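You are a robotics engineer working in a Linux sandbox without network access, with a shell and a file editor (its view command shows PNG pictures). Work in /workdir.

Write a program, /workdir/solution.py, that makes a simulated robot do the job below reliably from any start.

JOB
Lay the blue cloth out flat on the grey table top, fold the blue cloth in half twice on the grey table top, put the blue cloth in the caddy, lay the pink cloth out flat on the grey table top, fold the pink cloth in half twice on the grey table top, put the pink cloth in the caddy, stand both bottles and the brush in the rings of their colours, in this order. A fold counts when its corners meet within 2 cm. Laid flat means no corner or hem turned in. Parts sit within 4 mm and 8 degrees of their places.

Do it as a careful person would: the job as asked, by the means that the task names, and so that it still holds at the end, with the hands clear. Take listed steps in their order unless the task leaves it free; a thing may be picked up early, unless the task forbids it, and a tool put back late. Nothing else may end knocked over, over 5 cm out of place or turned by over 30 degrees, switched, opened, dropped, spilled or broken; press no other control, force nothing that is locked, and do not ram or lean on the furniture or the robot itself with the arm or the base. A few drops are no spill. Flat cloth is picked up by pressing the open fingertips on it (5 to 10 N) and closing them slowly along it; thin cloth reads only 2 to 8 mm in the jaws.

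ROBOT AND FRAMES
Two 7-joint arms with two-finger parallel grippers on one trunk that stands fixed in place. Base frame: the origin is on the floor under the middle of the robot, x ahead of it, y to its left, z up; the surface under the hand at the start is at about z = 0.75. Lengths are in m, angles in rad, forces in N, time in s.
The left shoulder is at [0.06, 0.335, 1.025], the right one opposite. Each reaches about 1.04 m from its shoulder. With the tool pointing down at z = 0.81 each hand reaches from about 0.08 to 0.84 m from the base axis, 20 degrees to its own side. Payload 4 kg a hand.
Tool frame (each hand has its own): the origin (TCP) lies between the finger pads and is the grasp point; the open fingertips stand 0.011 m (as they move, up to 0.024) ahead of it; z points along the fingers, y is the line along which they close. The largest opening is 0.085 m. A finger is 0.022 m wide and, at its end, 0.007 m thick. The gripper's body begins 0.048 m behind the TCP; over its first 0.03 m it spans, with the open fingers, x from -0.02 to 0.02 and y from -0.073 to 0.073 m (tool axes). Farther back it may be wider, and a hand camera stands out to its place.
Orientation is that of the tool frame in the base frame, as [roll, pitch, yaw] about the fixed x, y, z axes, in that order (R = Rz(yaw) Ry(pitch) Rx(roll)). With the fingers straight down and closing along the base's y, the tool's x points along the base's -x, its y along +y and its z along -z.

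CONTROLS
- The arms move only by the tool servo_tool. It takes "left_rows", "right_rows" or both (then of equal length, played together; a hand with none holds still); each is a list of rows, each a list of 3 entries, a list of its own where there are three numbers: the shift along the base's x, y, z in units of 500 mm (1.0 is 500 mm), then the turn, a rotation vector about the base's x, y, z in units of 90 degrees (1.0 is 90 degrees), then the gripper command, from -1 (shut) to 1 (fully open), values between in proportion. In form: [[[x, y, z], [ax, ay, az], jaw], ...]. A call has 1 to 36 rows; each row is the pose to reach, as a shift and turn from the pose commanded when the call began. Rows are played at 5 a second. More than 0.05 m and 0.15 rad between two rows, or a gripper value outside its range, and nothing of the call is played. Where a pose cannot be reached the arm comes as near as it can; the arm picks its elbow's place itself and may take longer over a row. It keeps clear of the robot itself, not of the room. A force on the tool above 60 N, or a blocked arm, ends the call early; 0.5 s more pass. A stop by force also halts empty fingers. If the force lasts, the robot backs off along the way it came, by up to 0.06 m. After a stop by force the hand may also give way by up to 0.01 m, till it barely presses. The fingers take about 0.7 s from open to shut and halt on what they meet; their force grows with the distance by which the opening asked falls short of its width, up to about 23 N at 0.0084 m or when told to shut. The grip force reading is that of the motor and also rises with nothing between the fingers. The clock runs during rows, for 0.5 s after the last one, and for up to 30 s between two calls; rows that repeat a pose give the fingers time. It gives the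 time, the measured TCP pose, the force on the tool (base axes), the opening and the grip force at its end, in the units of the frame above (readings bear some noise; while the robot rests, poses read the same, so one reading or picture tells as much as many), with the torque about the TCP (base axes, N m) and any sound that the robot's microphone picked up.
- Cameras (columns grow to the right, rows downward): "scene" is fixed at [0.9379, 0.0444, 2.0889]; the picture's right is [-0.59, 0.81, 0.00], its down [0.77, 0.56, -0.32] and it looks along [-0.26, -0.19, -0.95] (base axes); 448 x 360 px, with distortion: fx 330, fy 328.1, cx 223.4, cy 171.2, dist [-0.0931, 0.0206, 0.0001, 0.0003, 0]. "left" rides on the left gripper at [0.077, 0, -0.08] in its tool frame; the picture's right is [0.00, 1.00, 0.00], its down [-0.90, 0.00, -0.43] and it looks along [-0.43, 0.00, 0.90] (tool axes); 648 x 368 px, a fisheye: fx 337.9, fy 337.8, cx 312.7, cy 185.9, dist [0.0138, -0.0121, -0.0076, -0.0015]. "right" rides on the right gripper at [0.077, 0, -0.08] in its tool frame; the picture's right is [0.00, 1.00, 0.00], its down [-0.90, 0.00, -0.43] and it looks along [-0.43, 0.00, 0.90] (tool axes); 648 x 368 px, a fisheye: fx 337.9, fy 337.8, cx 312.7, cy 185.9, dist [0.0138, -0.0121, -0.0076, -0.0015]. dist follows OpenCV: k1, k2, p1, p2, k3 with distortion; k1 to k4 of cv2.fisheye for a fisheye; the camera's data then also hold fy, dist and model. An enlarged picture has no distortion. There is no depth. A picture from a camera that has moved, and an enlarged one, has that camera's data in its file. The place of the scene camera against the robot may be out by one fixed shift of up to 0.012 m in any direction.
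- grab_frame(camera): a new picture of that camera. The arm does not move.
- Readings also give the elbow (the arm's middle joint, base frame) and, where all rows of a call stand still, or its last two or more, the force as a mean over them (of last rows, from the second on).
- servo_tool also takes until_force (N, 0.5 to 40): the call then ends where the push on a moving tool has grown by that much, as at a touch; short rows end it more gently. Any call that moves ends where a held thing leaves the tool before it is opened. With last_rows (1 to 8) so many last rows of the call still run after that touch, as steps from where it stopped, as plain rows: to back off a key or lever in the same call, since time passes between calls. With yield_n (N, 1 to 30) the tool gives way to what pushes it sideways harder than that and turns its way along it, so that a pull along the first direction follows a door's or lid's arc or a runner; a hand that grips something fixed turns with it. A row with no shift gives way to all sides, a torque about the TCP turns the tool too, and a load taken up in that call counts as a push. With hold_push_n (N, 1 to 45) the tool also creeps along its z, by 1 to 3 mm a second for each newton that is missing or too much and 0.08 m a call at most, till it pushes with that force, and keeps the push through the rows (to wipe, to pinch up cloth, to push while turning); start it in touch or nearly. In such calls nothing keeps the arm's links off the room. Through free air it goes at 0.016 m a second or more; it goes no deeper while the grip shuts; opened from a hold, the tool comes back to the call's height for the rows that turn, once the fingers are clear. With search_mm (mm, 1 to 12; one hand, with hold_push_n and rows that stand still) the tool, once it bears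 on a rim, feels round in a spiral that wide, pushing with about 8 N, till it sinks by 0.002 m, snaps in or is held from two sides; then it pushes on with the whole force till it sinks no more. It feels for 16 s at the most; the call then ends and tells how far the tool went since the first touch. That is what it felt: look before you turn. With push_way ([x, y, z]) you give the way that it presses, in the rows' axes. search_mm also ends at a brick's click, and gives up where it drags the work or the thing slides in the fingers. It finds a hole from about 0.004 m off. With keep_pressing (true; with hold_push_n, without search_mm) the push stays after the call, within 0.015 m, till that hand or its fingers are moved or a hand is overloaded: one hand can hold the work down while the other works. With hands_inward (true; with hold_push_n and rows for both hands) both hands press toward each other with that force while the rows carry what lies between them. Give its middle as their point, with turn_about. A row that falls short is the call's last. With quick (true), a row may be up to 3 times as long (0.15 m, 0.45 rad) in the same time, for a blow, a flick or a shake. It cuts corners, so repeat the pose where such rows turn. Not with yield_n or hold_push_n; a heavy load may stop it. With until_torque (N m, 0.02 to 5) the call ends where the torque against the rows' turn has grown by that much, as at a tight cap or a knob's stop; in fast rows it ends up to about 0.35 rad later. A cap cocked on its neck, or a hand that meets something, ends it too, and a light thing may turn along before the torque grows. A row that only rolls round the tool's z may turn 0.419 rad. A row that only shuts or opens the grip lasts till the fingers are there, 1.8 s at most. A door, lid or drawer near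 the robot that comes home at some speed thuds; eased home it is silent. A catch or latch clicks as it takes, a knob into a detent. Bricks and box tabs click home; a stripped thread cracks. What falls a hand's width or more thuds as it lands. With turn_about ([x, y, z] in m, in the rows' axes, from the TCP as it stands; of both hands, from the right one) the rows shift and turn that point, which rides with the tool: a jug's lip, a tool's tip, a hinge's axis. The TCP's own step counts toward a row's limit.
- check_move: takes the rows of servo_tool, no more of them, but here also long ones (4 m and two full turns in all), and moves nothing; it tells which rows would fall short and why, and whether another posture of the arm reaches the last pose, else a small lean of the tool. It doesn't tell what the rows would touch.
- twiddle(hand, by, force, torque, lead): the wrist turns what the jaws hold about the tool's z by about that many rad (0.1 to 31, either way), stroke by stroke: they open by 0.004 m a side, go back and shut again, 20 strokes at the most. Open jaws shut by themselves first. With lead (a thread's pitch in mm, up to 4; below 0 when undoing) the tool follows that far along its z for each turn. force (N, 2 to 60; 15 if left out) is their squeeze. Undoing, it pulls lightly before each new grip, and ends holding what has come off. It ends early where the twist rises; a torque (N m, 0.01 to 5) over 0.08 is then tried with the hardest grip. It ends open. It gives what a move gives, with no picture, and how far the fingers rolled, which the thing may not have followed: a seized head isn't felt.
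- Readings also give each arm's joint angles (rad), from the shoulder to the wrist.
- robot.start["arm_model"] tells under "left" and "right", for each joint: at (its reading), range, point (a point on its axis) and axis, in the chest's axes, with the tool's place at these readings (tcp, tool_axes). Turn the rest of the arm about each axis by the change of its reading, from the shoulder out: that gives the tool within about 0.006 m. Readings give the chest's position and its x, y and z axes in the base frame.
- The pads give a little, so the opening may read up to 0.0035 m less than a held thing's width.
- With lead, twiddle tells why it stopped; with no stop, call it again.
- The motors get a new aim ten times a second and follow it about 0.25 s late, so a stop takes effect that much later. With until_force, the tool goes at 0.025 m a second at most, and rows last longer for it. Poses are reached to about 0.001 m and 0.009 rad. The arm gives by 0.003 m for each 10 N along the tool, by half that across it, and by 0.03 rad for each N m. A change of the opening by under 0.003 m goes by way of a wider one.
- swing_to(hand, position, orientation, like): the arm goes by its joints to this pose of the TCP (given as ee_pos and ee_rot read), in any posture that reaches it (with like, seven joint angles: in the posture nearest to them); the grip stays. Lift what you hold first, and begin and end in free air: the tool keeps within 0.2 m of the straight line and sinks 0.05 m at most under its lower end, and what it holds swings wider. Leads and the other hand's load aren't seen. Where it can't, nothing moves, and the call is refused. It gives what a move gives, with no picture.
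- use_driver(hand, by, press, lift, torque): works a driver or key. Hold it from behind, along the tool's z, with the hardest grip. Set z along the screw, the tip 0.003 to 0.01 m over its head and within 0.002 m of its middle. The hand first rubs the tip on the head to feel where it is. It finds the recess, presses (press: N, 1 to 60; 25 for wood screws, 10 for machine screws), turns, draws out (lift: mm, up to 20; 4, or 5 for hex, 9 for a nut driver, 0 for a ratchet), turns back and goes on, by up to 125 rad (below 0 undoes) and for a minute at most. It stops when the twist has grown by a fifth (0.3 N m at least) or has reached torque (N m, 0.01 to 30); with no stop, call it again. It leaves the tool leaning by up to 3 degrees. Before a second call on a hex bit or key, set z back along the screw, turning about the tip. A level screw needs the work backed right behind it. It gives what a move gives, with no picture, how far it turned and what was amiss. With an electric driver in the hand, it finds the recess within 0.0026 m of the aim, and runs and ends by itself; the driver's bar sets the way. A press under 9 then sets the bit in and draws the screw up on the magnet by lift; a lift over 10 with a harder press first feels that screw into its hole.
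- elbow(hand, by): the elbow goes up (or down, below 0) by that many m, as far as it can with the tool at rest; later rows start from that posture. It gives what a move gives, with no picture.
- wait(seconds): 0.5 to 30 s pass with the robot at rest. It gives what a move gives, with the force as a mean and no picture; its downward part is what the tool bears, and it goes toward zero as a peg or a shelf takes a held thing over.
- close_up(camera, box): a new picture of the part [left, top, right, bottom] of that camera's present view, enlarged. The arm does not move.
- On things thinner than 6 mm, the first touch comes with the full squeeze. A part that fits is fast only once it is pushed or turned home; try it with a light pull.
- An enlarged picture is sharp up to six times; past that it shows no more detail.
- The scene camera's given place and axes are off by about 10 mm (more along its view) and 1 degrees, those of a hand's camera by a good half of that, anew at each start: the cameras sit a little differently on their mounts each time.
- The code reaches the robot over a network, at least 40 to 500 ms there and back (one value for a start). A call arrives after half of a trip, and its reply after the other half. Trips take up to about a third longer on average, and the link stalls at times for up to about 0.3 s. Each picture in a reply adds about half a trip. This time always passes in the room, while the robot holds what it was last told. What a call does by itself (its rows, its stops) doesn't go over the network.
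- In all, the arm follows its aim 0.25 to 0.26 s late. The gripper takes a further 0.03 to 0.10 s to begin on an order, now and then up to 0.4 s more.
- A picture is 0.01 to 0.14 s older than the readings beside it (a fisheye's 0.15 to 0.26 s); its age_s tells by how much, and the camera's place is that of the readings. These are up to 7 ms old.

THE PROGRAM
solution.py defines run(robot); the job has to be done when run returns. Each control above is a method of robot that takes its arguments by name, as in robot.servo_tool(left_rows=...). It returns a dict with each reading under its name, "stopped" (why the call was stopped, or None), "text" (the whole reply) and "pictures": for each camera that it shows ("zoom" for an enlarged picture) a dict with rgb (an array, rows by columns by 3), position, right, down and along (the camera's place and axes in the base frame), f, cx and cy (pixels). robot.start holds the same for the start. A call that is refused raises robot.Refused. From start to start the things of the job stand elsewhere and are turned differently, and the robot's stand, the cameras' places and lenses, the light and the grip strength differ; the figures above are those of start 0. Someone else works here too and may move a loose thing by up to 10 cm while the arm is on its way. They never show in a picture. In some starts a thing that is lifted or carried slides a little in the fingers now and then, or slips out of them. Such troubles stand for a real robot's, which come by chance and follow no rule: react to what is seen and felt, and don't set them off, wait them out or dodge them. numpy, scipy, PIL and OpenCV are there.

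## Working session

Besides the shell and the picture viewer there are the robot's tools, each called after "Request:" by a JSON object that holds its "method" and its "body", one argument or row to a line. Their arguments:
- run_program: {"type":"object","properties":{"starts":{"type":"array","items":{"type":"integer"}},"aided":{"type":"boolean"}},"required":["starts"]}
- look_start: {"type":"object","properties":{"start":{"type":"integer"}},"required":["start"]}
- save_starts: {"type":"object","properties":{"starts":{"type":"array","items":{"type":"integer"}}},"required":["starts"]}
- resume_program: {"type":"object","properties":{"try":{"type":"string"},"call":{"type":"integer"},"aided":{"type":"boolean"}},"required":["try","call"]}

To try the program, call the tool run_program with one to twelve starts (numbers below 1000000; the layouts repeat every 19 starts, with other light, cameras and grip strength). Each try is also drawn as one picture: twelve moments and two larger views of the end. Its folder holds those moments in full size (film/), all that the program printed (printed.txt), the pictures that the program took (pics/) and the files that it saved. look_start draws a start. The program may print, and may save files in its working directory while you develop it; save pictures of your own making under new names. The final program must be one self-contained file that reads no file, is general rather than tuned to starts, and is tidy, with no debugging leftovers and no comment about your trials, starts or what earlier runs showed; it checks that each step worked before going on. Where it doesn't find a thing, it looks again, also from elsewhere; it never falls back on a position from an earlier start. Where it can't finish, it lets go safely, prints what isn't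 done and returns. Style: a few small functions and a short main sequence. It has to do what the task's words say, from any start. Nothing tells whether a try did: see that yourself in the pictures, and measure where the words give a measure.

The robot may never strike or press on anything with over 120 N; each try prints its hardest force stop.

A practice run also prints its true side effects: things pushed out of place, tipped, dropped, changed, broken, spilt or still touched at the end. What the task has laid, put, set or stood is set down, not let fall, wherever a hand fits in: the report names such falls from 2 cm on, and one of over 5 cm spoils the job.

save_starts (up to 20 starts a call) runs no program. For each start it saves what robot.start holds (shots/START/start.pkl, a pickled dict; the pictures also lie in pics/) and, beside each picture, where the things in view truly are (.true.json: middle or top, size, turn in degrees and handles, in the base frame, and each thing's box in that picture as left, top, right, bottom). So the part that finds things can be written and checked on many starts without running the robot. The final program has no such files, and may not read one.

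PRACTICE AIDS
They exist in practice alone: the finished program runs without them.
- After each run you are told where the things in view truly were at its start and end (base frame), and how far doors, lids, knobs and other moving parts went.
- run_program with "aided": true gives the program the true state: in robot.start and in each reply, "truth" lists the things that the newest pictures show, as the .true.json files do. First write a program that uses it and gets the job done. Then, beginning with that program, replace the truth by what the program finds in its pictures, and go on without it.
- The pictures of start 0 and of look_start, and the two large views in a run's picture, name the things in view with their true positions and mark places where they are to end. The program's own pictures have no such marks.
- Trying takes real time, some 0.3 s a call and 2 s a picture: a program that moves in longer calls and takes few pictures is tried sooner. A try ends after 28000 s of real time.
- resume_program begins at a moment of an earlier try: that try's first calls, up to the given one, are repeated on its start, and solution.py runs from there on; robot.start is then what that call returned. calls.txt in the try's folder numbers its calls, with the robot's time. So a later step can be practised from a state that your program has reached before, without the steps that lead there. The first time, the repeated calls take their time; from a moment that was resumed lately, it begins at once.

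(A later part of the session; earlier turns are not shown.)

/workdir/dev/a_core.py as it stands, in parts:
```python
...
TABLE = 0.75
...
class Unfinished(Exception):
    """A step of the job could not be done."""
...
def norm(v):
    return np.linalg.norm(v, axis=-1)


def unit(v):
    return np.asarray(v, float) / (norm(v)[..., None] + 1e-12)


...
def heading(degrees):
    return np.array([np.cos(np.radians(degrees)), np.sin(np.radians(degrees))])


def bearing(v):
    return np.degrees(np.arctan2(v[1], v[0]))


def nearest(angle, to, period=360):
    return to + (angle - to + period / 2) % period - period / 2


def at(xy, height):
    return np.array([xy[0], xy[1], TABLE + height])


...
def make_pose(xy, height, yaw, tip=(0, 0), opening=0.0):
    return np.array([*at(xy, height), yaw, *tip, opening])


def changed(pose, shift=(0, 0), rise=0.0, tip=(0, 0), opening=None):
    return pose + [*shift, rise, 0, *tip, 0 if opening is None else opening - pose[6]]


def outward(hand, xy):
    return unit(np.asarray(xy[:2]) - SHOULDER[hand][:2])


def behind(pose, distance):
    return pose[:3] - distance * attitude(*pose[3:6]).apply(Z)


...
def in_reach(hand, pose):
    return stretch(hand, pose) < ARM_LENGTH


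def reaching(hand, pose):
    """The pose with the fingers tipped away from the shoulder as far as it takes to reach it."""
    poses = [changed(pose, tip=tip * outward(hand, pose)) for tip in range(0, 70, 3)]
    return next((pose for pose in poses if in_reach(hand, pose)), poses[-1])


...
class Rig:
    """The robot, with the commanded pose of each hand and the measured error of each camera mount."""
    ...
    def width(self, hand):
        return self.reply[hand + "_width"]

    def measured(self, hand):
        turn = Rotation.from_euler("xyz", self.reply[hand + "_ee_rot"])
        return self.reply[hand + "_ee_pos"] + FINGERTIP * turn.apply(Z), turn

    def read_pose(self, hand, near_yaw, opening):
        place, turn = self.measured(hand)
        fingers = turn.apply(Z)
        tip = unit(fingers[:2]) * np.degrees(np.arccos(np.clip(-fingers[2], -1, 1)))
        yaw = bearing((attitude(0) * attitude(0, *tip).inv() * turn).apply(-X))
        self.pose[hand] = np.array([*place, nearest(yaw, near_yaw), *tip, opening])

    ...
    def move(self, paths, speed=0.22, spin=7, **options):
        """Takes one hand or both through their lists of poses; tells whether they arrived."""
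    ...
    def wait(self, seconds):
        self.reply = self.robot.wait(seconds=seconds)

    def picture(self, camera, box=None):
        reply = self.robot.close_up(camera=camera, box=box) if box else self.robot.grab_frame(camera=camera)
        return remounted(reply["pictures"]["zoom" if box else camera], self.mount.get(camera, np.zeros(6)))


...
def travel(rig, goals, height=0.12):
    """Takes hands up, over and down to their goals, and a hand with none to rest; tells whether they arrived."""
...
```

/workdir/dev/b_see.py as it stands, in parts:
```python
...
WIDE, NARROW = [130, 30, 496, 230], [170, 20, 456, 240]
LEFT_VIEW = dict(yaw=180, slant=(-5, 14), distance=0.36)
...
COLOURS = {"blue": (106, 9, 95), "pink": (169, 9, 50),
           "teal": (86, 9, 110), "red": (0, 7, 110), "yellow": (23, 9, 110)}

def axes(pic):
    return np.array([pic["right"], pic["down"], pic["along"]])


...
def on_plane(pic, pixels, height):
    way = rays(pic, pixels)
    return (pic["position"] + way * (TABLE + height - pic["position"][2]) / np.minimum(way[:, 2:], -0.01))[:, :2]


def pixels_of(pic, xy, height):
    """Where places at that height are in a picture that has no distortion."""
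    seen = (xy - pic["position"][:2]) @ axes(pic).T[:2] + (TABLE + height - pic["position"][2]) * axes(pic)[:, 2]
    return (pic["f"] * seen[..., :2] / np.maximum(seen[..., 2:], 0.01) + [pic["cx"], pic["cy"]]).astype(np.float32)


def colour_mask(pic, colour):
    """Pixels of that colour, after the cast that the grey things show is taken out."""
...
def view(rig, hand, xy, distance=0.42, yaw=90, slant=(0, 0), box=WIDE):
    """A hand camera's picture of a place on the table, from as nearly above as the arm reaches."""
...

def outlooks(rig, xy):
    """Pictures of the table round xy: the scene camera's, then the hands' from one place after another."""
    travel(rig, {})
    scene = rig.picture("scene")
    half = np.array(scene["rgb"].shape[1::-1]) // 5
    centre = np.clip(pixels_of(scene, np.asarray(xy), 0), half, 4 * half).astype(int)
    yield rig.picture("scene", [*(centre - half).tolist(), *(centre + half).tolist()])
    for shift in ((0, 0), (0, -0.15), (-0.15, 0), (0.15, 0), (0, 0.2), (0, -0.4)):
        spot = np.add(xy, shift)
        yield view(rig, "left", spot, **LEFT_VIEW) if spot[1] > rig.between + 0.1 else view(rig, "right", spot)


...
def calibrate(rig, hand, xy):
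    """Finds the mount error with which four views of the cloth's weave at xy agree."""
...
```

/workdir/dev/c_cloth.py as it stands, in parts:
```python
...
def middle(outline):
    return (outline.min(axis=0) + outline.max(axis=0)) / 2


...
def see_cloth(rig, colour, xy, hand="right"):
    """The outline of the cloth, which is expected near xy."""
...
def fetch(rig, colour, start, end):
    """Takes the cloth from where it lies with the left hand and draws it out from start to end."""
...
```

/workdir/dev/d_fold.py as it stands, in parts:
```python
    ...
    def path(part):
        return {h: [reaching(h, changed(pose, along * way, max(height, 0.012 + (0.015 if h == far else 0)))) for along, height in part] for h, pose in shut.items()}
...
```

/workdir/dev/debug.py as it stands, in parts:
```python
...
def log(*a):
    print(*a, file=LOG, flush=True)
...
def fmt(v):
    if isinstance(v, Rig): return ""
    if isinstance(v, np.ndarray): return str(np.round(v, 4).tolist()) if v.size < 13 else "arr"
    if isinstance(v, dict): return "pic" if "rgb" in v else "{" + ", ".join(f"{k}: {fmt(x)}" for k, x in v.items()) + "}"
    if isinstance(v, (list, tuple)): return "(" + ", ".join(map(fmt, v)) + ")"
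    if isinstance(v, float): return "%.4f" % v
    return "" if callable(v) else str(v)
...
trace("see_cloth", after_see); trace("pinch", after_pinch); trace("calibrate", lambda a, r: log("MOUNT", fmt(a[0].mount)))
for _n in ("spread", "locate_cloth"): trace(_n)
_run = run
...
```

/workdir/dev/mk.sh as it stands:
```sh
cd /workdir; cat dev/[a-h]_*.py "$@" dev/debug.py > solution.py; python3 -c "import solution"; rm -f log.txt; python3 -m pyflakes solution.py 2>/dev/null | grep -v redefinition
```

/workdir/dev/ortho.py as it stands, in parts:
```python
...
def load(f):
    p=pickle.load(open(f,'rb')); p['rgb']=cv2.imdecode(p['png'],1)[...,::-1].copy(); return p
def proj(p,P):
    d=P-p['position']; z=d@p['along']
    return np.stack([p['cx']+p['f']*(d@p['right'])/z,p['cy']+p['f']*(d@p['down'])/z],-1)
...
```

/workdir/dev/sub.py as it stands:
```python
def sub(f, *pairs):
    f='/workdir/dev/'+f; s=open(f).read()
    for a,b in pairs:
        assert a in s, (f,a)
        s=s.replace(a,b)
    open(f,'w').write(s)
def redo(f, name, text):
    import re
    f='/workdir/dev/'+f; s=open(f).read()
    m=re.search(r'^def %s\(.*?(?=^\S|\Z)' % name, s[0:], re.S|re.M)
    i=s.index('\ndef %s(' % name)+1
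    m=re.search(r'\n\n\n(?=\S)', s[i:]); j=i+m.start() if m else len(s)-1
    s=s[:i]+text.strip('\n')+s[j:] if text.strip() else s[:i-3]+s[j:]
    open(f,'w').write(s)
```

View /workdir/pics/m.png

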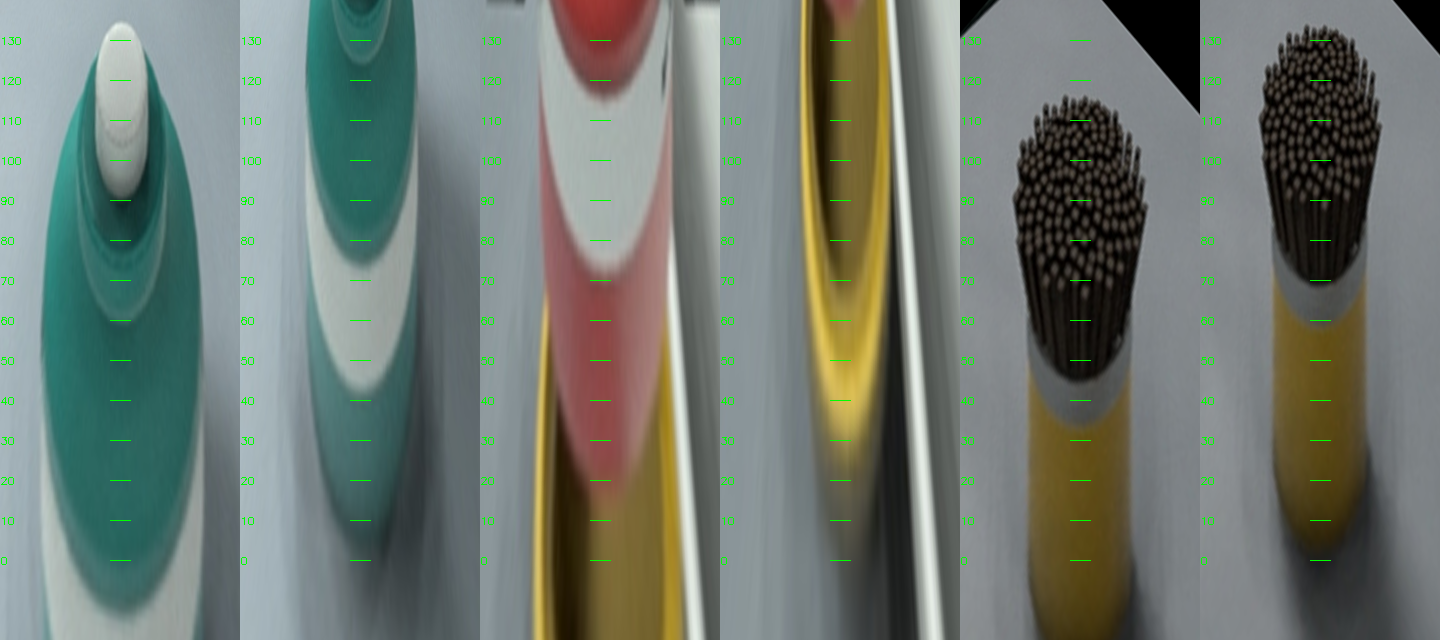

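```bash
cd /workdir; cp dev/e_parts.py dev/old/e_parts1.py; cat > /tmp/fitprof.py <<'EOF'
import sys; sys.path.insert(0,'/workdir/dev')
from ortho import *
exec(open('dev/a_core.py').read()); exec(open('dev/b_see.py').read())
CIRCLE = heading(np.arange(0, 360, 15)).T
def sil(pic, prof, foot):
    im=np.zeros(pic['rgb'].shape[:2],np.uint8)
    rims=[proj(pic,foot+h*Z+r*np.c_[CIRCLE,0*CIRCLE[:,0]]) for h,r,c in prof]
    for a,b,(h,r,c) in zip(rims,rims[1:],prof[1:]):
        cv2.fillConvexPoly(im,cv2.convexHull((np.vstack([a,b])*16).astype(np.int32)),int(c),shift=4)
    return im
P={'spray bottle':('teal',[(2,19,1),(43,19,1),(74,19,0),(80,19,1),(92,11,1),(106,10,1),(121,6.5,0)]),
 'polish bottle':('red',[(2,15,1),(32,15,1),(55,15,0),(61,15,1),(70,8,1),(90,8,1)]),
 'dusting brush':('yellow',[(2,13,1),(58,13,1),(68,13,0),(96,16.5,0)])}
ims=[]
for name,(col,prof) in P.items():
    data=[]
    for f in sorted(glob.glob('runs/036_start*/k*.pkl')):
        p=pickle.load(open(f,'rb'))
        if p['camera']!='right' or int(f[-7:-4])<12: continue
        for t in p['truth'] or []:
            if t['name']==name and t['tilt']==0 and t['foot_top_z'][0]<.752:
                c=np.array([*t['centre'][:2],.75]); px=proj(p,np.array([c,c+.125*Z]))
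                if px.min()<25 or px.max()>620: continue
                p=load(f); m=colour_mask(p,col)&cv2.dilate(sil(p,[(h/1e3,r/1e3,1) for h,r,c_ in prof],c),np.ones((25,25)))
                if not any(norm(q['position']-p['position'])<.01 for q,_,_ in data): data.append((p,m,c))
    prof=np.array(prof,float)
    def mk(x): return np.c_[x.reshape(-1,2)/1e3,prof[:,2]]
    def iou(p,m,c,pr): s=sil(p,pr,c); return (s&m).sum()/max(1,(s|m).sum())
    x=prof[:,:2].ravel(); x0=x.copy()
    def sc(x): return np.mean([iou(*d,mk(x)) for d in data])-2e-5*((x-x0)**2).sum()
    b=sc(x); print(name,len(data),b)
    for st in (2,2,1,1,.5):
        for i in range(len(x)):
            for s in (st,-st):
                y=x.copy(); y[i]+=s; v=sc(y)
                if v>b: b,x=v,y
    print(x.reshape(-1,2).tolist(),b,np.round([iou(*d,mk(x)) for d in data],2))
    row=[]
    for p,m,c in (data*8)[:8]:
        s=sil(p,mk(x),c); im=p['rgb'][...,::-1].copy(); im[(s==1)&(m==0)]=(255,0,0); im[(s==0)&(m==1)]=(255,0,255)
        row.append(cv2.getRectSubPix(im,(180,180),tuple(proj(p,c+.05*Z))))
    ims.append(np.hstack(row))
cv2.imwrite('pics/m.png',np.vstack(ims))
EOF
python3 /tmp/fitprof.py
```

```text
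spray bottle 7 0.6194668089645051
[[3.5, 14.0], [41.5, 21.5], [74.5, 17.5], [79.0, 18.0], [91.5, 7.0], [108.5, 7.0], [124.0, 7.0]] 0.7931836688225475 [0.7  0.72 0.84 0.82 0.87 0.74 0.87]
polish bottle 9 0.7961401553281644
[[-0.5, 13.0], [30.0, 15.5], [55.0, 13.0], [61.5, 14.5], [72.0, 12.0], [90.0, 8.0]] 0.8480404304674892 [0.83 0.88 0.89 0.92 0.75 0.91 0.8  0.79 0.88]
dusting brush 9 0.6326703316603219
[[3.5, 12.5], [58.0, 10.5], [66.5, 16.0], [96.0, 16.5]] 0.6918936288999121 [0.71 0.   0.87 0.84 0.85 0.88 0.7  0.68 0.71]
```

View /workdir/pics/m.png

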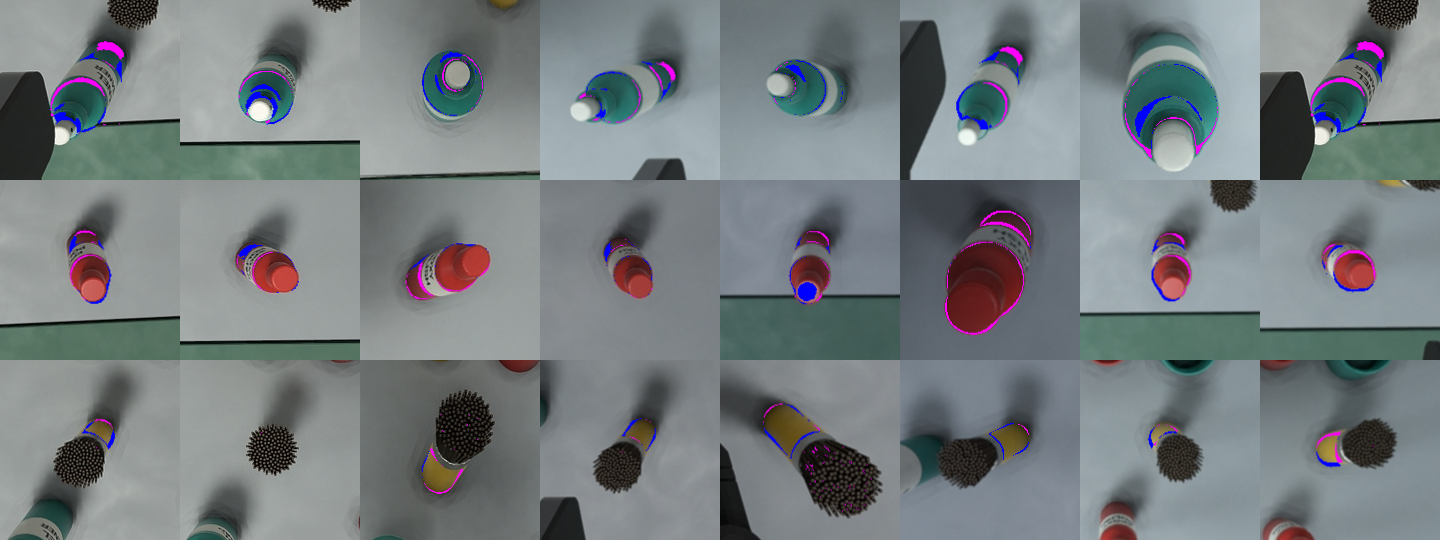

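```bash
cd /workdir; cat > dev/e_parts.py <<'EOF'


# ---------------------------------------------------------------- seeing bottles, brush and rings

# A profile runs from the foot up: height and radius in mm, and whether the piece below is coloured.
# `grip` is the height at which the fingertips take the part, `ring` the place of its ring on the caddy.
Part = namedtuple("Part", "name colour radius grip ring profile")
PARTS = (Part("polish bottle", "red", 0.015, 0.046, (0.0755, -0.114),
              ((2, 15, 1), (31, 15, 1), (54, 15, 0), (61, 15, 1), (71, 9, 1), (90, 8.5, 1))),
         Part("spray bottle", "teal", 0.019, 0.056, (0.1385, -0.118),
              ((2, 19, 1), (43, 19, 1), (74, 19, 0), (80, 19, 1), (92, 10, 1), (106, 9, 1), (121, 6.5, 0))),
         Part("brush", "yellow", 0.013, 0.046, (0.0185, -0.112), ((2, 13, 1), (58, 13, 1), (68, 13, 0), (96, 16, 0))))
RIM, FLOOR = 0.04, 0.004  # heights on the caddy and its rings


def on_caddy(caddy, offset):
    return caddy[:2] + offset[0] * heading(caddy[2]) + offset[1] * heading(caddy[2] + 90)


def ring_profile(part):
    return [(height, 1000 * part.radius + 3.5, 1) for height in (2, 1000 * RIM)]


def silhouette(pic, profile, spot):
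    """Where a thing shows its colour if it stands at (x, y), or lies with its foot there and its top toward an angle."""
    axis, rest = (Z, 0) if len(spot) == 2 else (np.r_[heading(spot[2]), 0], profile[0][1] / 1000)
    side = unit(np.cross(axis, Z if rest else X))
    circle = heading(np.arange(0, 360, 15)).T @ [side, np.cross(axis, side)]
    rims = np.array([at(spot, rest) + (height * axis + radius * circle) / 1000 for height, radius, _ in profile])
    image, pixels = np.zeros(pic["rgb"].shape[:2], np.uint8), (16 * pixels_of(pic, rims)).astype(np.int32)
    for i in np.argsort(-norm((rims[1:] + rims[:-1]).mean(axis=1) / 2 - pic["position"])):
        cv2.fillConvexPoly(image, cv2.convexHull(np.vstack(pixels[i:i + 2])), profile[i + 1][2], shift=4)
    return image


def sightings(pic, colour, profile, lying=False):
    """Spots where a thing of that colour and profile may be, each with its fit (1 at best), the best first."""
    mask, found = colour_mask(pic, colour), []
    _, labels, stats, centres = cv2.connectedComponentsWithStats(mask)
    gain, areas = cv2.GaussianBlur(mask.astype(np.float32), (0, 0), 2), stats[:, cv2.CC_STAT_AREA]
    for blob in [i + 1 for i in np.argsort(-areas[1:])[:4] if areas[i + 1] > 80]:
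        for along, angle in itertools.product((0.02, 0.075), range(0, 360, 60) if lying else [0]):
            xy = on_plane(pic, centres[blob], 0.02 if lying else along)[0]
            spot = np.r_[xy - along * heading(angle), angle] if lying else xy
            simplex = spot + np.array([[-0.003, -0.003, -8], [0.006, 0, 0], [0, 0.006, 0], [0, 0, 16]])[:len(spot) + 1, :len(spot)]
            spot = minimize(lambda s: -cv2.mean(gain, silhouette(pic, profile, s))[0], spot, method="Nelder-Mead",
                            options=dict(initial_simplex=simplex, maxfev=30 * len(spot))).x
            covered = labels[silhouette(pic, profile, spot) > 0]
            found.append((np.sum(covered > 0) / (np.sum(covered == 0) + areas[np.unique(covered[covered > 0])].sum() + 60), spot))
    return sorted(found, key=lambda sighting: -sighting[0])


def caddy_in(pic):
    """The caddy's middle and turn, by its three empty rings, or None."""
    offsets, fits = np.array([part.ring for part in PARTS]), [(0.008, None)]
    rings = [[xy for fit, xy in sightings(pic, part.colour, ring_profile(part)) if fit > 0.3] for part in PARTS]
    for spots in map(np.array, itertools.product(*rings)):
        turn = bearing(spots[1] - spots[2]) - bearing(offsets[1] - offsets[2])
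        centres = np.array([on_caddy(np.r_[xy, turn], -offset) for xy, offset in zip(spots, offsets)])
        fits.append((norm(centres - centres.mean(axis=0)).max(), np.r_[centres.mean(axis=0), turn]))
    return min(fits, key=lambda fit: fit[0])[1]


def ring_in(pic, part):
    return next((xy for fit, xy in sightings(pic, part.colour, ring_profile(part)) if fit > 0.7), None)


def part_in(pic, part, ring):
    """The spot where the part stands or lies, away from its ring, or None."""
    found = [(0.55, None)]
    for lying in (False, True):
        if max(fit for fit, _ in found) < 0.75:
            found += [s for s in sightings(pic, part.colour, part.profile, lying) if norm(s[1][:2] - ring) > 0.03]
    return max(found, key=lambda sighting: sighting[0])[1]
EOF
python3 - <<'EOF'
import sys; sys.path.insert(0,'/workdir/dev')
from sub import *
redo('b_see.py','pixels_of','''
def pixels_of(pic, points):
    """Where points are in a picture that has no distortion."""
    seen = (points - pic["position"]) @ axes(pic).T
    return pic["f"] * seen[..., :2] / np.maximum(seen[..., 2:], 0.01) + [pic["cx"], pic["cy"]]
''')
sub('b_see.py',('pixels_of(scene, np.asarray(xy), 0)','pixels_of(scene, at(xy, 0))'),('"teal": (86, 9, 110), "red": (0, 7, 110), "yellow": (23, 9, 110)','"teal": (87, 8, 75), "red": (0, 7, 85), "yellow": (23, 7, 100)'))
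EOF
cat > /tmp/t.py <<'EOF'
import sys,time; sys.path.insert(0,'/workdir/dev')
from ortho import *
for f in 'a_core b_see e_parts'.split(): exec(open(f'dev/{f}.py').read())
seen=[]
from multiprocessing import Pool
fs=[]
for f in sorted(glob.glob('runs/036_start*/k*.pkl')):
    p=pickle.load(open(f,'rb'))
    if int(f[-7:-4])<10 or 'dist' in p: continue
    if any(d==f[:17] and norm(q-p['position'])<.01 for d,q in seen): continue
    seen.append((f[:17],p['position'])); fs.append(f)
def job(f):
    p=load(f); o=[f[9:-4],p['camera'][0],p['by'][0]]; t0=time.time()
    T={t['name'].replace('dusting ',''):t for t in p['truth'] or []}
    c=caddy_in(p); tc=[t for n,t in T.items() if 'caddy' in n]
    o.append('cad %s'%(None if c is None else np.round(np.r_[(c[:2]-(tc[0]['centre'][:2] if tc else 0))*1000,c[2]],1)))
    for part in PARTS:
        s=sightings(p,part.colour,part.profile); l=sightings(p,part.colour,part.profile,True); r=sightings(p,part.colour,ring_profile(part))
        t=T.get(part.name)
        o.append('| %s %s L%s R%s'%(part.colour[0],s and '%.2f %s'%(s[0][0],t and np.round((s[0][1]-t['centre'][:2])*1000,1)),l and '%.2f'%l[0][0],r and '%.2f'%r[0][0]))
    return ' '.join(o)+' %.1fs'%(time.time()-t0)
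cv2.setNumThreads(1)
for l in Pool(4).map(job,fs): print(l)
print([t for t in load(fs[0])['truth'] if 'cloth' not in t['name']])
EOF
nproc; python3 /tmp/t.py
```

```text
2multiprocessing.pool.RemoteTraceback: 
"""
Traceback (most recent call last):
  File "/tmp/t.py", line 16, in job
    o.append('cad %s'%(None if c is None else np.round(np.r_[(c[:2]-(tc[0]['centre'][:2] if tc else 0))*1000,c[2]],1)))
                                                                     ~~~~~^^^^^^^^^^
KeyError: 'centre'
"""

The above exception was the direct cause of the following exception:

Traceback (most recent call last):
  File "/tmp/t.py", line 23, in <module>
    for l in Pool(4).map(job,fs): print(l)
             ~~~~~~~~~~~^^^^^^^^
KeyError: 'centre'
```

```bash
cd /workdir; python3 -c "
import json
d=json.load(open([__import__('glob').glob('shots/3/pics/*scene.true.json')][0][0]))
for t in (d if isinstance(d,list) else d.get('things',d)): print(t)
" | cut -c1-330; sed -i "s/if 'caddy' in n\]/if 'caddy' in n and 'centre' in t]/; \$d" /tmp/t.py; python3 /tmp/t.py
```

```text
{'name': 'blue cloth', 'centre': [0.482, 0.331, 0.771], 'corners': [[0.417, 0.338, 0.778], [0.476, 0.263, 0.751], [0.568, 0.312, 0.755], [0.564, 0.426, 0.751]], 'top_z': 0.805, 'own_corners': [[0.494, 0.346, 0.751], [0.488, 0.262, 0.751], [0.444, 0.346, 0.797], [0.564, 0.426, 0.751]], 'lies_open': 0.27, 'box': [287, 125, 331, 16
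{'name': 'grey table top', 'top': [0.75, 0.05, 0.75], 'size': [1.19, 0.79], 'yaw': 90.0}
{'name': 'caddy', 'top': [0.572, -0.215, 0.754], 'size': [0.18, 0.344], 'yaw': -90.0}
{'name': 'pink cloth', 'centre': [0.713, 0.381, 0.763], 'corners': [[0.641, 0.397, 0.756], [0.742, 0.265, 0.761], [0.8, 0.276, 0.751], [0.707, 0.472, 0.777]], 'top_z': 0.797, 'own_corners': [[0.659, 0.441, 0.751], [0.67, 0.365, 0.751], [0.8, 0.276, 0.751], [0.736, 0.299, 0.771]], 'lies_open': 0.24, 'box': [282, 181, 342, 224]}
{'name': 'spray bottle', 'centre': [0.405, -0.441, 0.81], 'size': [0.038, 0.038, 0.121], 'yaw': -8.0, 'tilt': 0, 'foot_top_z': [0.75, 0.871], 'box': [90, 85, 107, 104]}
{'name': 'polish bottle', 'centre': [0.62, -0.502, 0.795], 'size': [0.03, 0.03, 0.09], 'yaw': 30.0, 'tilt': 0, 'foot_top_z': [0.75, 0.84], 'box': [65, 146, 81, 157]}
{'name': 'dusting brush', 'centre': [0.481, -0.425, 0.798], 'size': [0.034, 0.034, 0.096], 'yaw': 63.0, 'tilt': 0, 'foot_top_z': [0.75, 0.846], 'box': [91, 106, 107, 122]}
{'name': 'panel caddy', 'centre': [0.572, -0.238, 0.77], 'size': [0.237, 0.355, 0.04], 'yaw': -90.0, 'tilt': 0, 'foot_top_z': [0.75, 0.79], 'box': [110, 99, 187, 199]}
start13/k011 s outlooks cad [20.4 14.1  0.5] | r 0.72 [22.5 -7. ] L0.48 R0.40 | t 0.36 [185.5 175.6] L0.38 R0.41 | y 0.54 [21.5 70.6] L0.37 R0.38 4.2s
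start13/k012 r view cad [ 1.8 24.8 -0.4] | r 0.86 [-0.6  0.3] L0.56 R0.89 | t 0.84 [-0.1  2.2] L0.61 R0.90 | y 0.67 [-0.   1.3] L0.53 R0.91 8.1s
start13/k017 r view cad [ 1.7 22.9 -0.7] | r 0.89 [ 0.  -0.2] L0.53 R0.93 | t 0.74 [-0.5  0.7] L0.62 R0.88 | y 0.27 [ 4.9 97.8] L0.57 R0.90 7.8s
start13/k021 r view cad None | r 0.89 [ 1.3 -0.2] L0.57 R0.58 | t 0.74 [1.1 0.3] L0.46 R0.63 | y 0.83 [ 0.8 -0.7] L0.29 R0.33 7.2s
start13/k022 r hover cad None | r 0.93 [-0.6  1.4] L0.83 R0.80 | t [] L[] R[] | y [] L[] R[] 2.6s
start16/k011 s outlooks cad [ 3.7 31.7  0.4] | r 0.67 [ 4.7 10.7] L0.49 R0.75 | t 0.59 [4.6 7.7] L0.33 R0.43 | y 0.51 [ 4.1 10. ] L0.51 R0.70 4.0s
start16/k012 r view cad [ 0.5 22.8  0.1] | r 0.87 [ 0.6 -0.6] L0.54 R0.87 | t 0.80 [ 0.4 -1.3] L0.70 R0.85 | y 0.72 [-1.4  0.3] L0.51 R0.87 8.1s
start16/k019 r hover cad None | r 0.92 [-0.8 -0.4] L0.78 R0.75 | t 0.51 [282.8  56. ] L0.80 R0.85 | y [] L[] R[] 4.5s
start16/k020 r hover cad None | r 0.69 [36.2  0.5] L0.42 R0.89 | t 0.55 [253.7  81.9] L0.56 R0.86 | y 0.85 [-0.4 -0.2] L0.44 R0.42 5.1s
start3/k011 s outlooks cad [-9.4 -6.8 -0.1] | r 0.68 [-15.8 -34.1] L0.50 R0.44 | t 0.73 [-17.8 -25.2] L0.50 R0.48 | y 0.64 [-15.8 -28.3] L0.45 R0.54 5.7s
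start3/k012 r view cad [-0.  23.6  0.4] | r 0.86 [ 0.6 -0.4] L0.56 R0.88 | t 0.72 [-1.   0.6] L0.59 R0.88 | y 0.81 [0. 0.] L0.54 R0.89 8.6s
start3/k019 r hover cad None | r 0.93 [-0.9  0.3] L0.66 R0.79 | t [] L[] R[] | y [] L[] R[] 2.5s
start3/k029 r hover cad None | r 0.69 [40.6 11.2] L0.84 R0.71 | t [] L[] R[] | y [] L[] R[] 2.5s
start3/k049 r hover cad None | r 0.70 [42.4 14.4] L0.85 R0.72 | t [] L[] R[] | y [] L[] R[] 2.5s
start7/k010 r view cad None | r 0.35 [ -9.3 808.1] L0.35 R0.46 | t [] L[] R[] | y [] L[] R[] 1.4s
start7/k011 r view cad None | r 0.29 [  3.  755.2] L0.67 R0.60 | t [] L[] R[] | y [] L[] R[] 1.4s
start7/k013 s outlooks cad None | r 0.61 [ 15.6 -18. ] L0.48 R0.48 | t 0.24 [259.3  54.9] L0.21 R0.25 | y 0.59 [ 17.  -17.7] L0.29 R0.30 3.8s
start7/k014 r view cad [ 0.2 24.1  0.7] | r 0.72 [ 2.9 -0.2] L0.52 R0.75 | t 0.83 [ 2.  -0.3] L0.60 R0.70 | y 0.85 [3.1 2.2] L0.56 R0.74 7.3s
start7/k015 r view cad [-0.3 23.8  0.6] | r 0.86 [1.6 1.2] L0.54 R0.88 | t 0.79 [-0.2 -1.2] L0.63 R0.91 | y 0.63 [1.2 1.8] L0.54 R0.92 8.5s
start7/k020 r view cad [-1.9 23.9  0.3] | r 0.88 [0.7 1.7] L0.51 R0.93 | t 0.71 [-1.8  0.2] L0.64 R0.89 | y 0.80 [0.4 3.1] L0.58 R0.90 5.0s
start7/k023 r hover cad None | r 0.92 [-1.6  0.8] L0.69 R0.76 | t [] L[] R[] | y 0.92 [-0.7  1.1] L0.46 R0.46 3.4s
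start7/k047 r hover cad None | r 0.93 [-1.2  0.7] L0.57 R0.76 | t 0.14 [246.7  24.5] L0.11 R0.02 | y 0.92 [-0.8  0.9] L0.40 R0.42 6.2s
start7/k048 r hover cad [ 1.8 23.7  0.3] | r 0.70 [53.6  0.1] L0.45 R0.90 | t 0.57 [228.7  74.6] L0.59 R0.89 | y 0.86 [1.5 1.4] L0.31 R0.41 5.4s
start7/k058 r hover cad None | r 0.70 [4.4 4.8] L0.69 R0.52 | t 0.76 [-1.1  0.1] L0.54 R0.70 | y 0.37 [-106.    84.8] L0.65 R0.94 3.5s
```

```bash
cd /workdir; python3 - <<'EOF'
import sys; sys.path.insert(0,'/workdir/dev')
from sub import *
sub('b_see.py',('"red": (0, 7, 85)','"red": (1, 5, 85)'))
sub('e_parts.py',('def sightings(pic, colour, profile, lying=False):','def sightings(pic, colour, profile, lying=False, skip=np.inf):'),
('''    for blob in [i + 1 for i in np.argsort(-areas[1:])[:4] if areas[i + 1] > 80]:
''','''    likely = (areas > 80) & (norm(on_plane(pic, np.nan_to_num(centres), RIM / 2) - skip) > 0.025)
    for blob in [i for i in np.argsort(-areas) if i and likely[i]][:4]:
'''),
('found += [s for s in sightings(pic, part.colour, part.profile, lying) if norm(s[1][:2] - ring) > 0.03]','found += sightings(pic, part.colour, part.profile, lying, ring)'))
redo('b_see.py','outlooks','''
def outlooks(rig, xy):
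    """The hands' pictures of the table round xy, from one place after another."""
    for shift in ((0, 0), (0, -0.15), (-0.15, 0), (0.15, 0), (0, 0.2), (0, 0.5)):
        spot = np.add(xy, shift)
        yield view(rig, "left", spot, **LEFT_VIEW) if spot[1] > rig.between + 0.1 else view(rig, "right", spot)
''')
EOF
cat > dev/f_stand.py <<'EOF'


# ---------------------------------------------------------------- standing the parts in their rings

LEAN = 18  # of the hand that holds a part, for a longer reach
CLEAR = 0.135  # a height above every part


def find_caddy(rig, xy):
    """The caddy's middle and turn: found round xy, then measured from above its rings."""
    for pic in outlooks(rig, xy):
        rough = caddy_in(pic)
        caddy = None if rough is None else caddy_in(view(rig, "right", on_caddy(rough, PARTS[0].ring)))
        if caddy is not None:
            return caddy
    raise Unfinished("the caddy is not to be seen")


def survey(rig, part, caddy):
    """Looks about till the part and its ring are found; gives the caddy and the spots of all parts."""
    spots, ring = {other: on_caddy(caddy, other.ring) for other in PARTS[:PARTS.index(part)]}, None
    for pic in outlooks(rig, on_caddy(caddy, (0, -0.13))):
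        ring = ring_in(pic, part) if ring is None else ring
        if ring is not None:
            caddy = caddy + [*(ring - on_caddy(caddy, part.ring)), 0]
            seen = {other: part_in(pic, other, on_caddy(caddy, other.ring)) for other in PARTS if other not in spots}
            spots.update({other: spot for other, spot in seen.items() if spot is not None})
        if len(spots) == len(PARTS):
            break
    if part not in spots:
        raise Unfinished(f"the {part.name} or its ring is not to be seen")
    return caddy, spots


def holding(xy, height, yaw, opening=0.0, lean=LEAN):
    """The leaning hand, its pads round an upright axis at xy and its fingertips at that height."""
    return make_pose(xy - 0.013 * np.sin(np.radians(lean)) * heading(yaw), height, yaw, -lean * heading(yaw), opening)


def free_yaw(xy, others):
    """The yaw within reach at which the open hand keeps farthest from the other parts."""
    def merit(yaw):
        room = [max(abs((spot[:2] - xy) @ heading(yaw + 90)) - 0.07, abs((spot[:2] - xy) @ heading(yaw) - 0.02) - 0.025)
                for spot in others.values()]
        return in_reach("right", holding(xy, CLEAR, yaw)), min([0.045, *room]), -abs(yaw + 180)
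    return max(range(-270, -89, 10), key=merit)


def carry(rig, part, xy, yaw, others):
    """Takes the held part to xy, just high enough to pass over the rims and over whatever stands in the way."""
    line = np.linspace(rig.pose["right"][:2], xy, 50)
    tops = [other.profile[-1][0] / 1000 for other, spot in others.items() if norm(line - spot[:2]).min() < 0.05]
    goal = holding(xy, part.grip + max([RIM, *tops]) + 0.014, yaw)
    stations = (changed(rig.pose["right"], rise=max(0, goal[2] - rig.pose["right"][2])), goal, holding(xy, part.grip + RIM + 0.014, yaw))
    return rig.move({"right": [reaching("right", pose) for pose in stations]}, speed=0.1) and holds_part(rig, part)


def glance(rig):
    rig.wait(0.5)
    return rig.picture("right", WIDE)


def holds_part(rig, part):
    return abs(rig.width("right") - 2 * part.radius) < 0.009


def lower(rig, pose):
    """Brings the right hand slowly down to a pose or a touch; tells how far above the pose it ends."""
    rig.move({"right": [pose]}, speed=0.025, until_force=3)
    return rig.measured("right")[0][2] - pose[2]


def grasp(rig, part, pose):
    """Comes down on the part from above and shuts the fingers on it; tells whether they hold it."""
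    pose = changed(pose, opening=2 * part.radius + 0.024)
    if travel(rig, {"right": changed(pose, rise=TABLE + CLEAR - pose[2])}, CLEAR) and lower(rig, pose) < 0.008:
        rig.move({"right": [changed(rig.pose["right"], opening=share * pose[6]) for share in (0.85, 0.7, 0.55, 0.4, 0, 0)]})
    log("WIDTHS", [rig.width("right")])
    return holds_part(rig, part)


def release(rig, part):
    """Opens the fingers gently and draws them back, along their length if they lean far."""
    pose = changed(rig.pose["right"], opening=2 * part.radius + 0.02)
    back = np.r_[behind(pose, 0.05 * (norm(pose[4:6]) > 40)), pose[3:]]
    stations = [pose, pose, back, reaching("right", changed(back, rise=max(0.01, TABLE + CLEAR - back[2])))]
    rig.move({"right": [changed(pose, opening=2 * part.radius)] * int(holds_part(rig, part)) + stations}, speed=0.1)


def pick_part(rig, part, xy, yaw, ring):
    """Checks from close by that the part still stands at xy, and takes it."""
    aside = heading(yaw + 90) * np.sign(-outward("right", xy) @ heading(yaw + 90))
    travel(rig, {"right": reaching("right", holding(xy + 0.07 * aside + 0.02 * heading(yaw), CLEAR, yaw))}, CLEAR)
    spot = part_in(glance(rig), part, ring)
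    return spot is not None and len(spot) == 2 and norm(spot - xy) < 0.015 and grasp(rig, part, holding(spot, part.grip, yaw))


def seat_part(rig, part, caddy, others):
    """Looks at the ring and lowers the held part into it; tells whether it went in."""
    yaw, ring = nearest(caddy[2], -180, 180), None
    for offset in ((-0.025, -0.06), (-0.1, -0.06), (0.04, -0.09)):
        if ring is None and carry(rig, part, on_caddy(caddy, np.add(part.ring, offset)), yaw, others):
            ring = ring_in(glance(rig), part)
    if ring is None or not carry(rig, part, ring, yaw, others):
        return False
    seat = holding(ring, part.grip + FLOOR - 0.002, yaw)
    short = lower(rig, seat)
    log("NOTE short %.1f" % (1000 * short))
    if short > RIM / 3 and holds_part(rig, part):
        rig.move({"right": [rig.pose["right"]] * 3}, hold_push_n=6, search_mm=5, push_way=[0, 0, -1])
        rig.read_pose("right", yaw, 0.0)
        short = lower(rig, changed(rig.pose["right"], rise=seat[2] - rig.pose["right"][2]))
        log("NOTE search %.1f" % (1000 * short))
    return short < RIM / 2 and holds_part(rig, part)


def raise_part(rig, part, spot, place):
    """Stands up a part that lies at `place` with its top toward the robot; any other it first lays there so."""
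    def lying(xy, angle, lean):
        return holding(xy, max(0.006, part.radius - 0.011), nearest(angle + 180, -180), lean=lean)
    xy, angle = spot[:2] + (part.grip + 0.005) * heading(spot[2]), bearing(-outward("right", place))
    ready = norm(xy - place) < 0.06 and abs(nearest(spot[2] - angle, 0)) < 35
    ...


def stand_part(rig, part, caddy, place):
    """Stands a part in its ring; gives the caddy as last seen."""
    for _ in range(8):
        caddy, others = survey(rig, part, caddy)
        spot = others.pop(part)
        if len(spot) == 3:
            raise_part(rig, part, spot, place)
            continue
        yaw = free_yaw(spot, others)
        if pick_part(rig, part, spot, yaw, on_caddy(caddy, part.ring)) and seat_part(rig, part, caddy, others):
            release(rig, part)
            return caddy
        if holds_part(rig, part) and carry(rig, part, spot, yaw, others):
            lower(rig, holding(spot, part.grip - 0.002, yaw))
        release(rig, part)
    raise Unfinished(f"the {part.name} is not in its ring")
EOF
```

```text
(no output)
```

```bash
cd /workdir; python3 - <<'EOF'
import sys; sys.path.insert(0,'/workdir/dev')
from sub import *
redo('f_stand.py','raise_part','''
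def raise_part(rig, part, spot, xy):
    """Lays a fallen part down at xy, takes it again at a slant and swings it upright."""
    yaw = bearing(outward("right", xy)) - 90
    take = reaching("right", make_pose(spot[:2] + (part.grip + 0.005) * heading(spot[2]), 0.007, nearest(spot[2], -180, 180)))
    turn = nearest(take[3] + yaw - spot[2], yaw - 90) - take[3]
    lay = make_pose(xy, 0.007, take[3] + turn, norm(take[4:6]) * heading(bearing(take[4:6]) + turn))
    if grasp(rig, part, take) and rig.move({"right": [reaching("right", changed(pose, rise=CLEAR)) for pose in (take, lay)]}):
        lower(rig, lay)
        slanted, upright = holding(xy, 0.01, yaw, lean=45), holding(xy, part.grip - 0.012, yaw, lean=-45)
        loose = [changed(pose, opening=2 * part.radius + 0.012) for pose in (lay, lay, lay, slanted)]
        rig.move({"right": [*loose, slanted, slanted, slanted]})
        if rig.move({"right": [changed(slanted, rise=0.04), changed(upright, rise=0.03)]}, speed=0.1):
            lower(rig, upright)
    release(rig, part)
''')
sub('f_stand.py',('raise_part(rig, part, spot, place)','raise_part(rig, part, spot, on_caddy(caddy, (-0.09, 0.24)))'),('def stand_part(rig, part, caddy, place)','def stand_part(rig, part, caddy)'))
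sub('b_see.py',('(0, 0.2), (0, 0.5))','(0, 0.3), (0, 0.6))'))
sub('debug.py',('("spread", "locate_cloth")','("spread", "locate_cloth", "part_in", "ring_in", "caddy_in", "pick_part", "seat_part", "raise_part")'),('    if isinstance(v, Rig): return ""\n','    if isinstance(v, Rig): return ""\n    if isinstance(v, Part): return v.colour\n'),('f"{k}: {fmt(x)}"','f"{fmt(k)}: {fmt(x)}"'))
EOF
cat > dev/x.py <<'EOF'
def run(robot):
    rig = Rig(robot)
    caddy = find_caddy(rig, rig.pose["right"][:2] + [0.08, -0.1])
    place = np.array([max(0.53, caddy[0] - 0.05), caddy[1] + 0.3]); rig.between = place[1]
    fetch(rig, "blue", place + [0.03, -0.13], place + [0.03, 0.13])
    calibrate(rig, "right", middle(see_cloth(rig, "blue", place)))
    for part in PARTS:
        caddy = stand_part(rig, part, caddy)
    travel(rig, {})
EOF
sh dev/mk.sh dev/z.py dev/x.py
```

```text
(no output)
```

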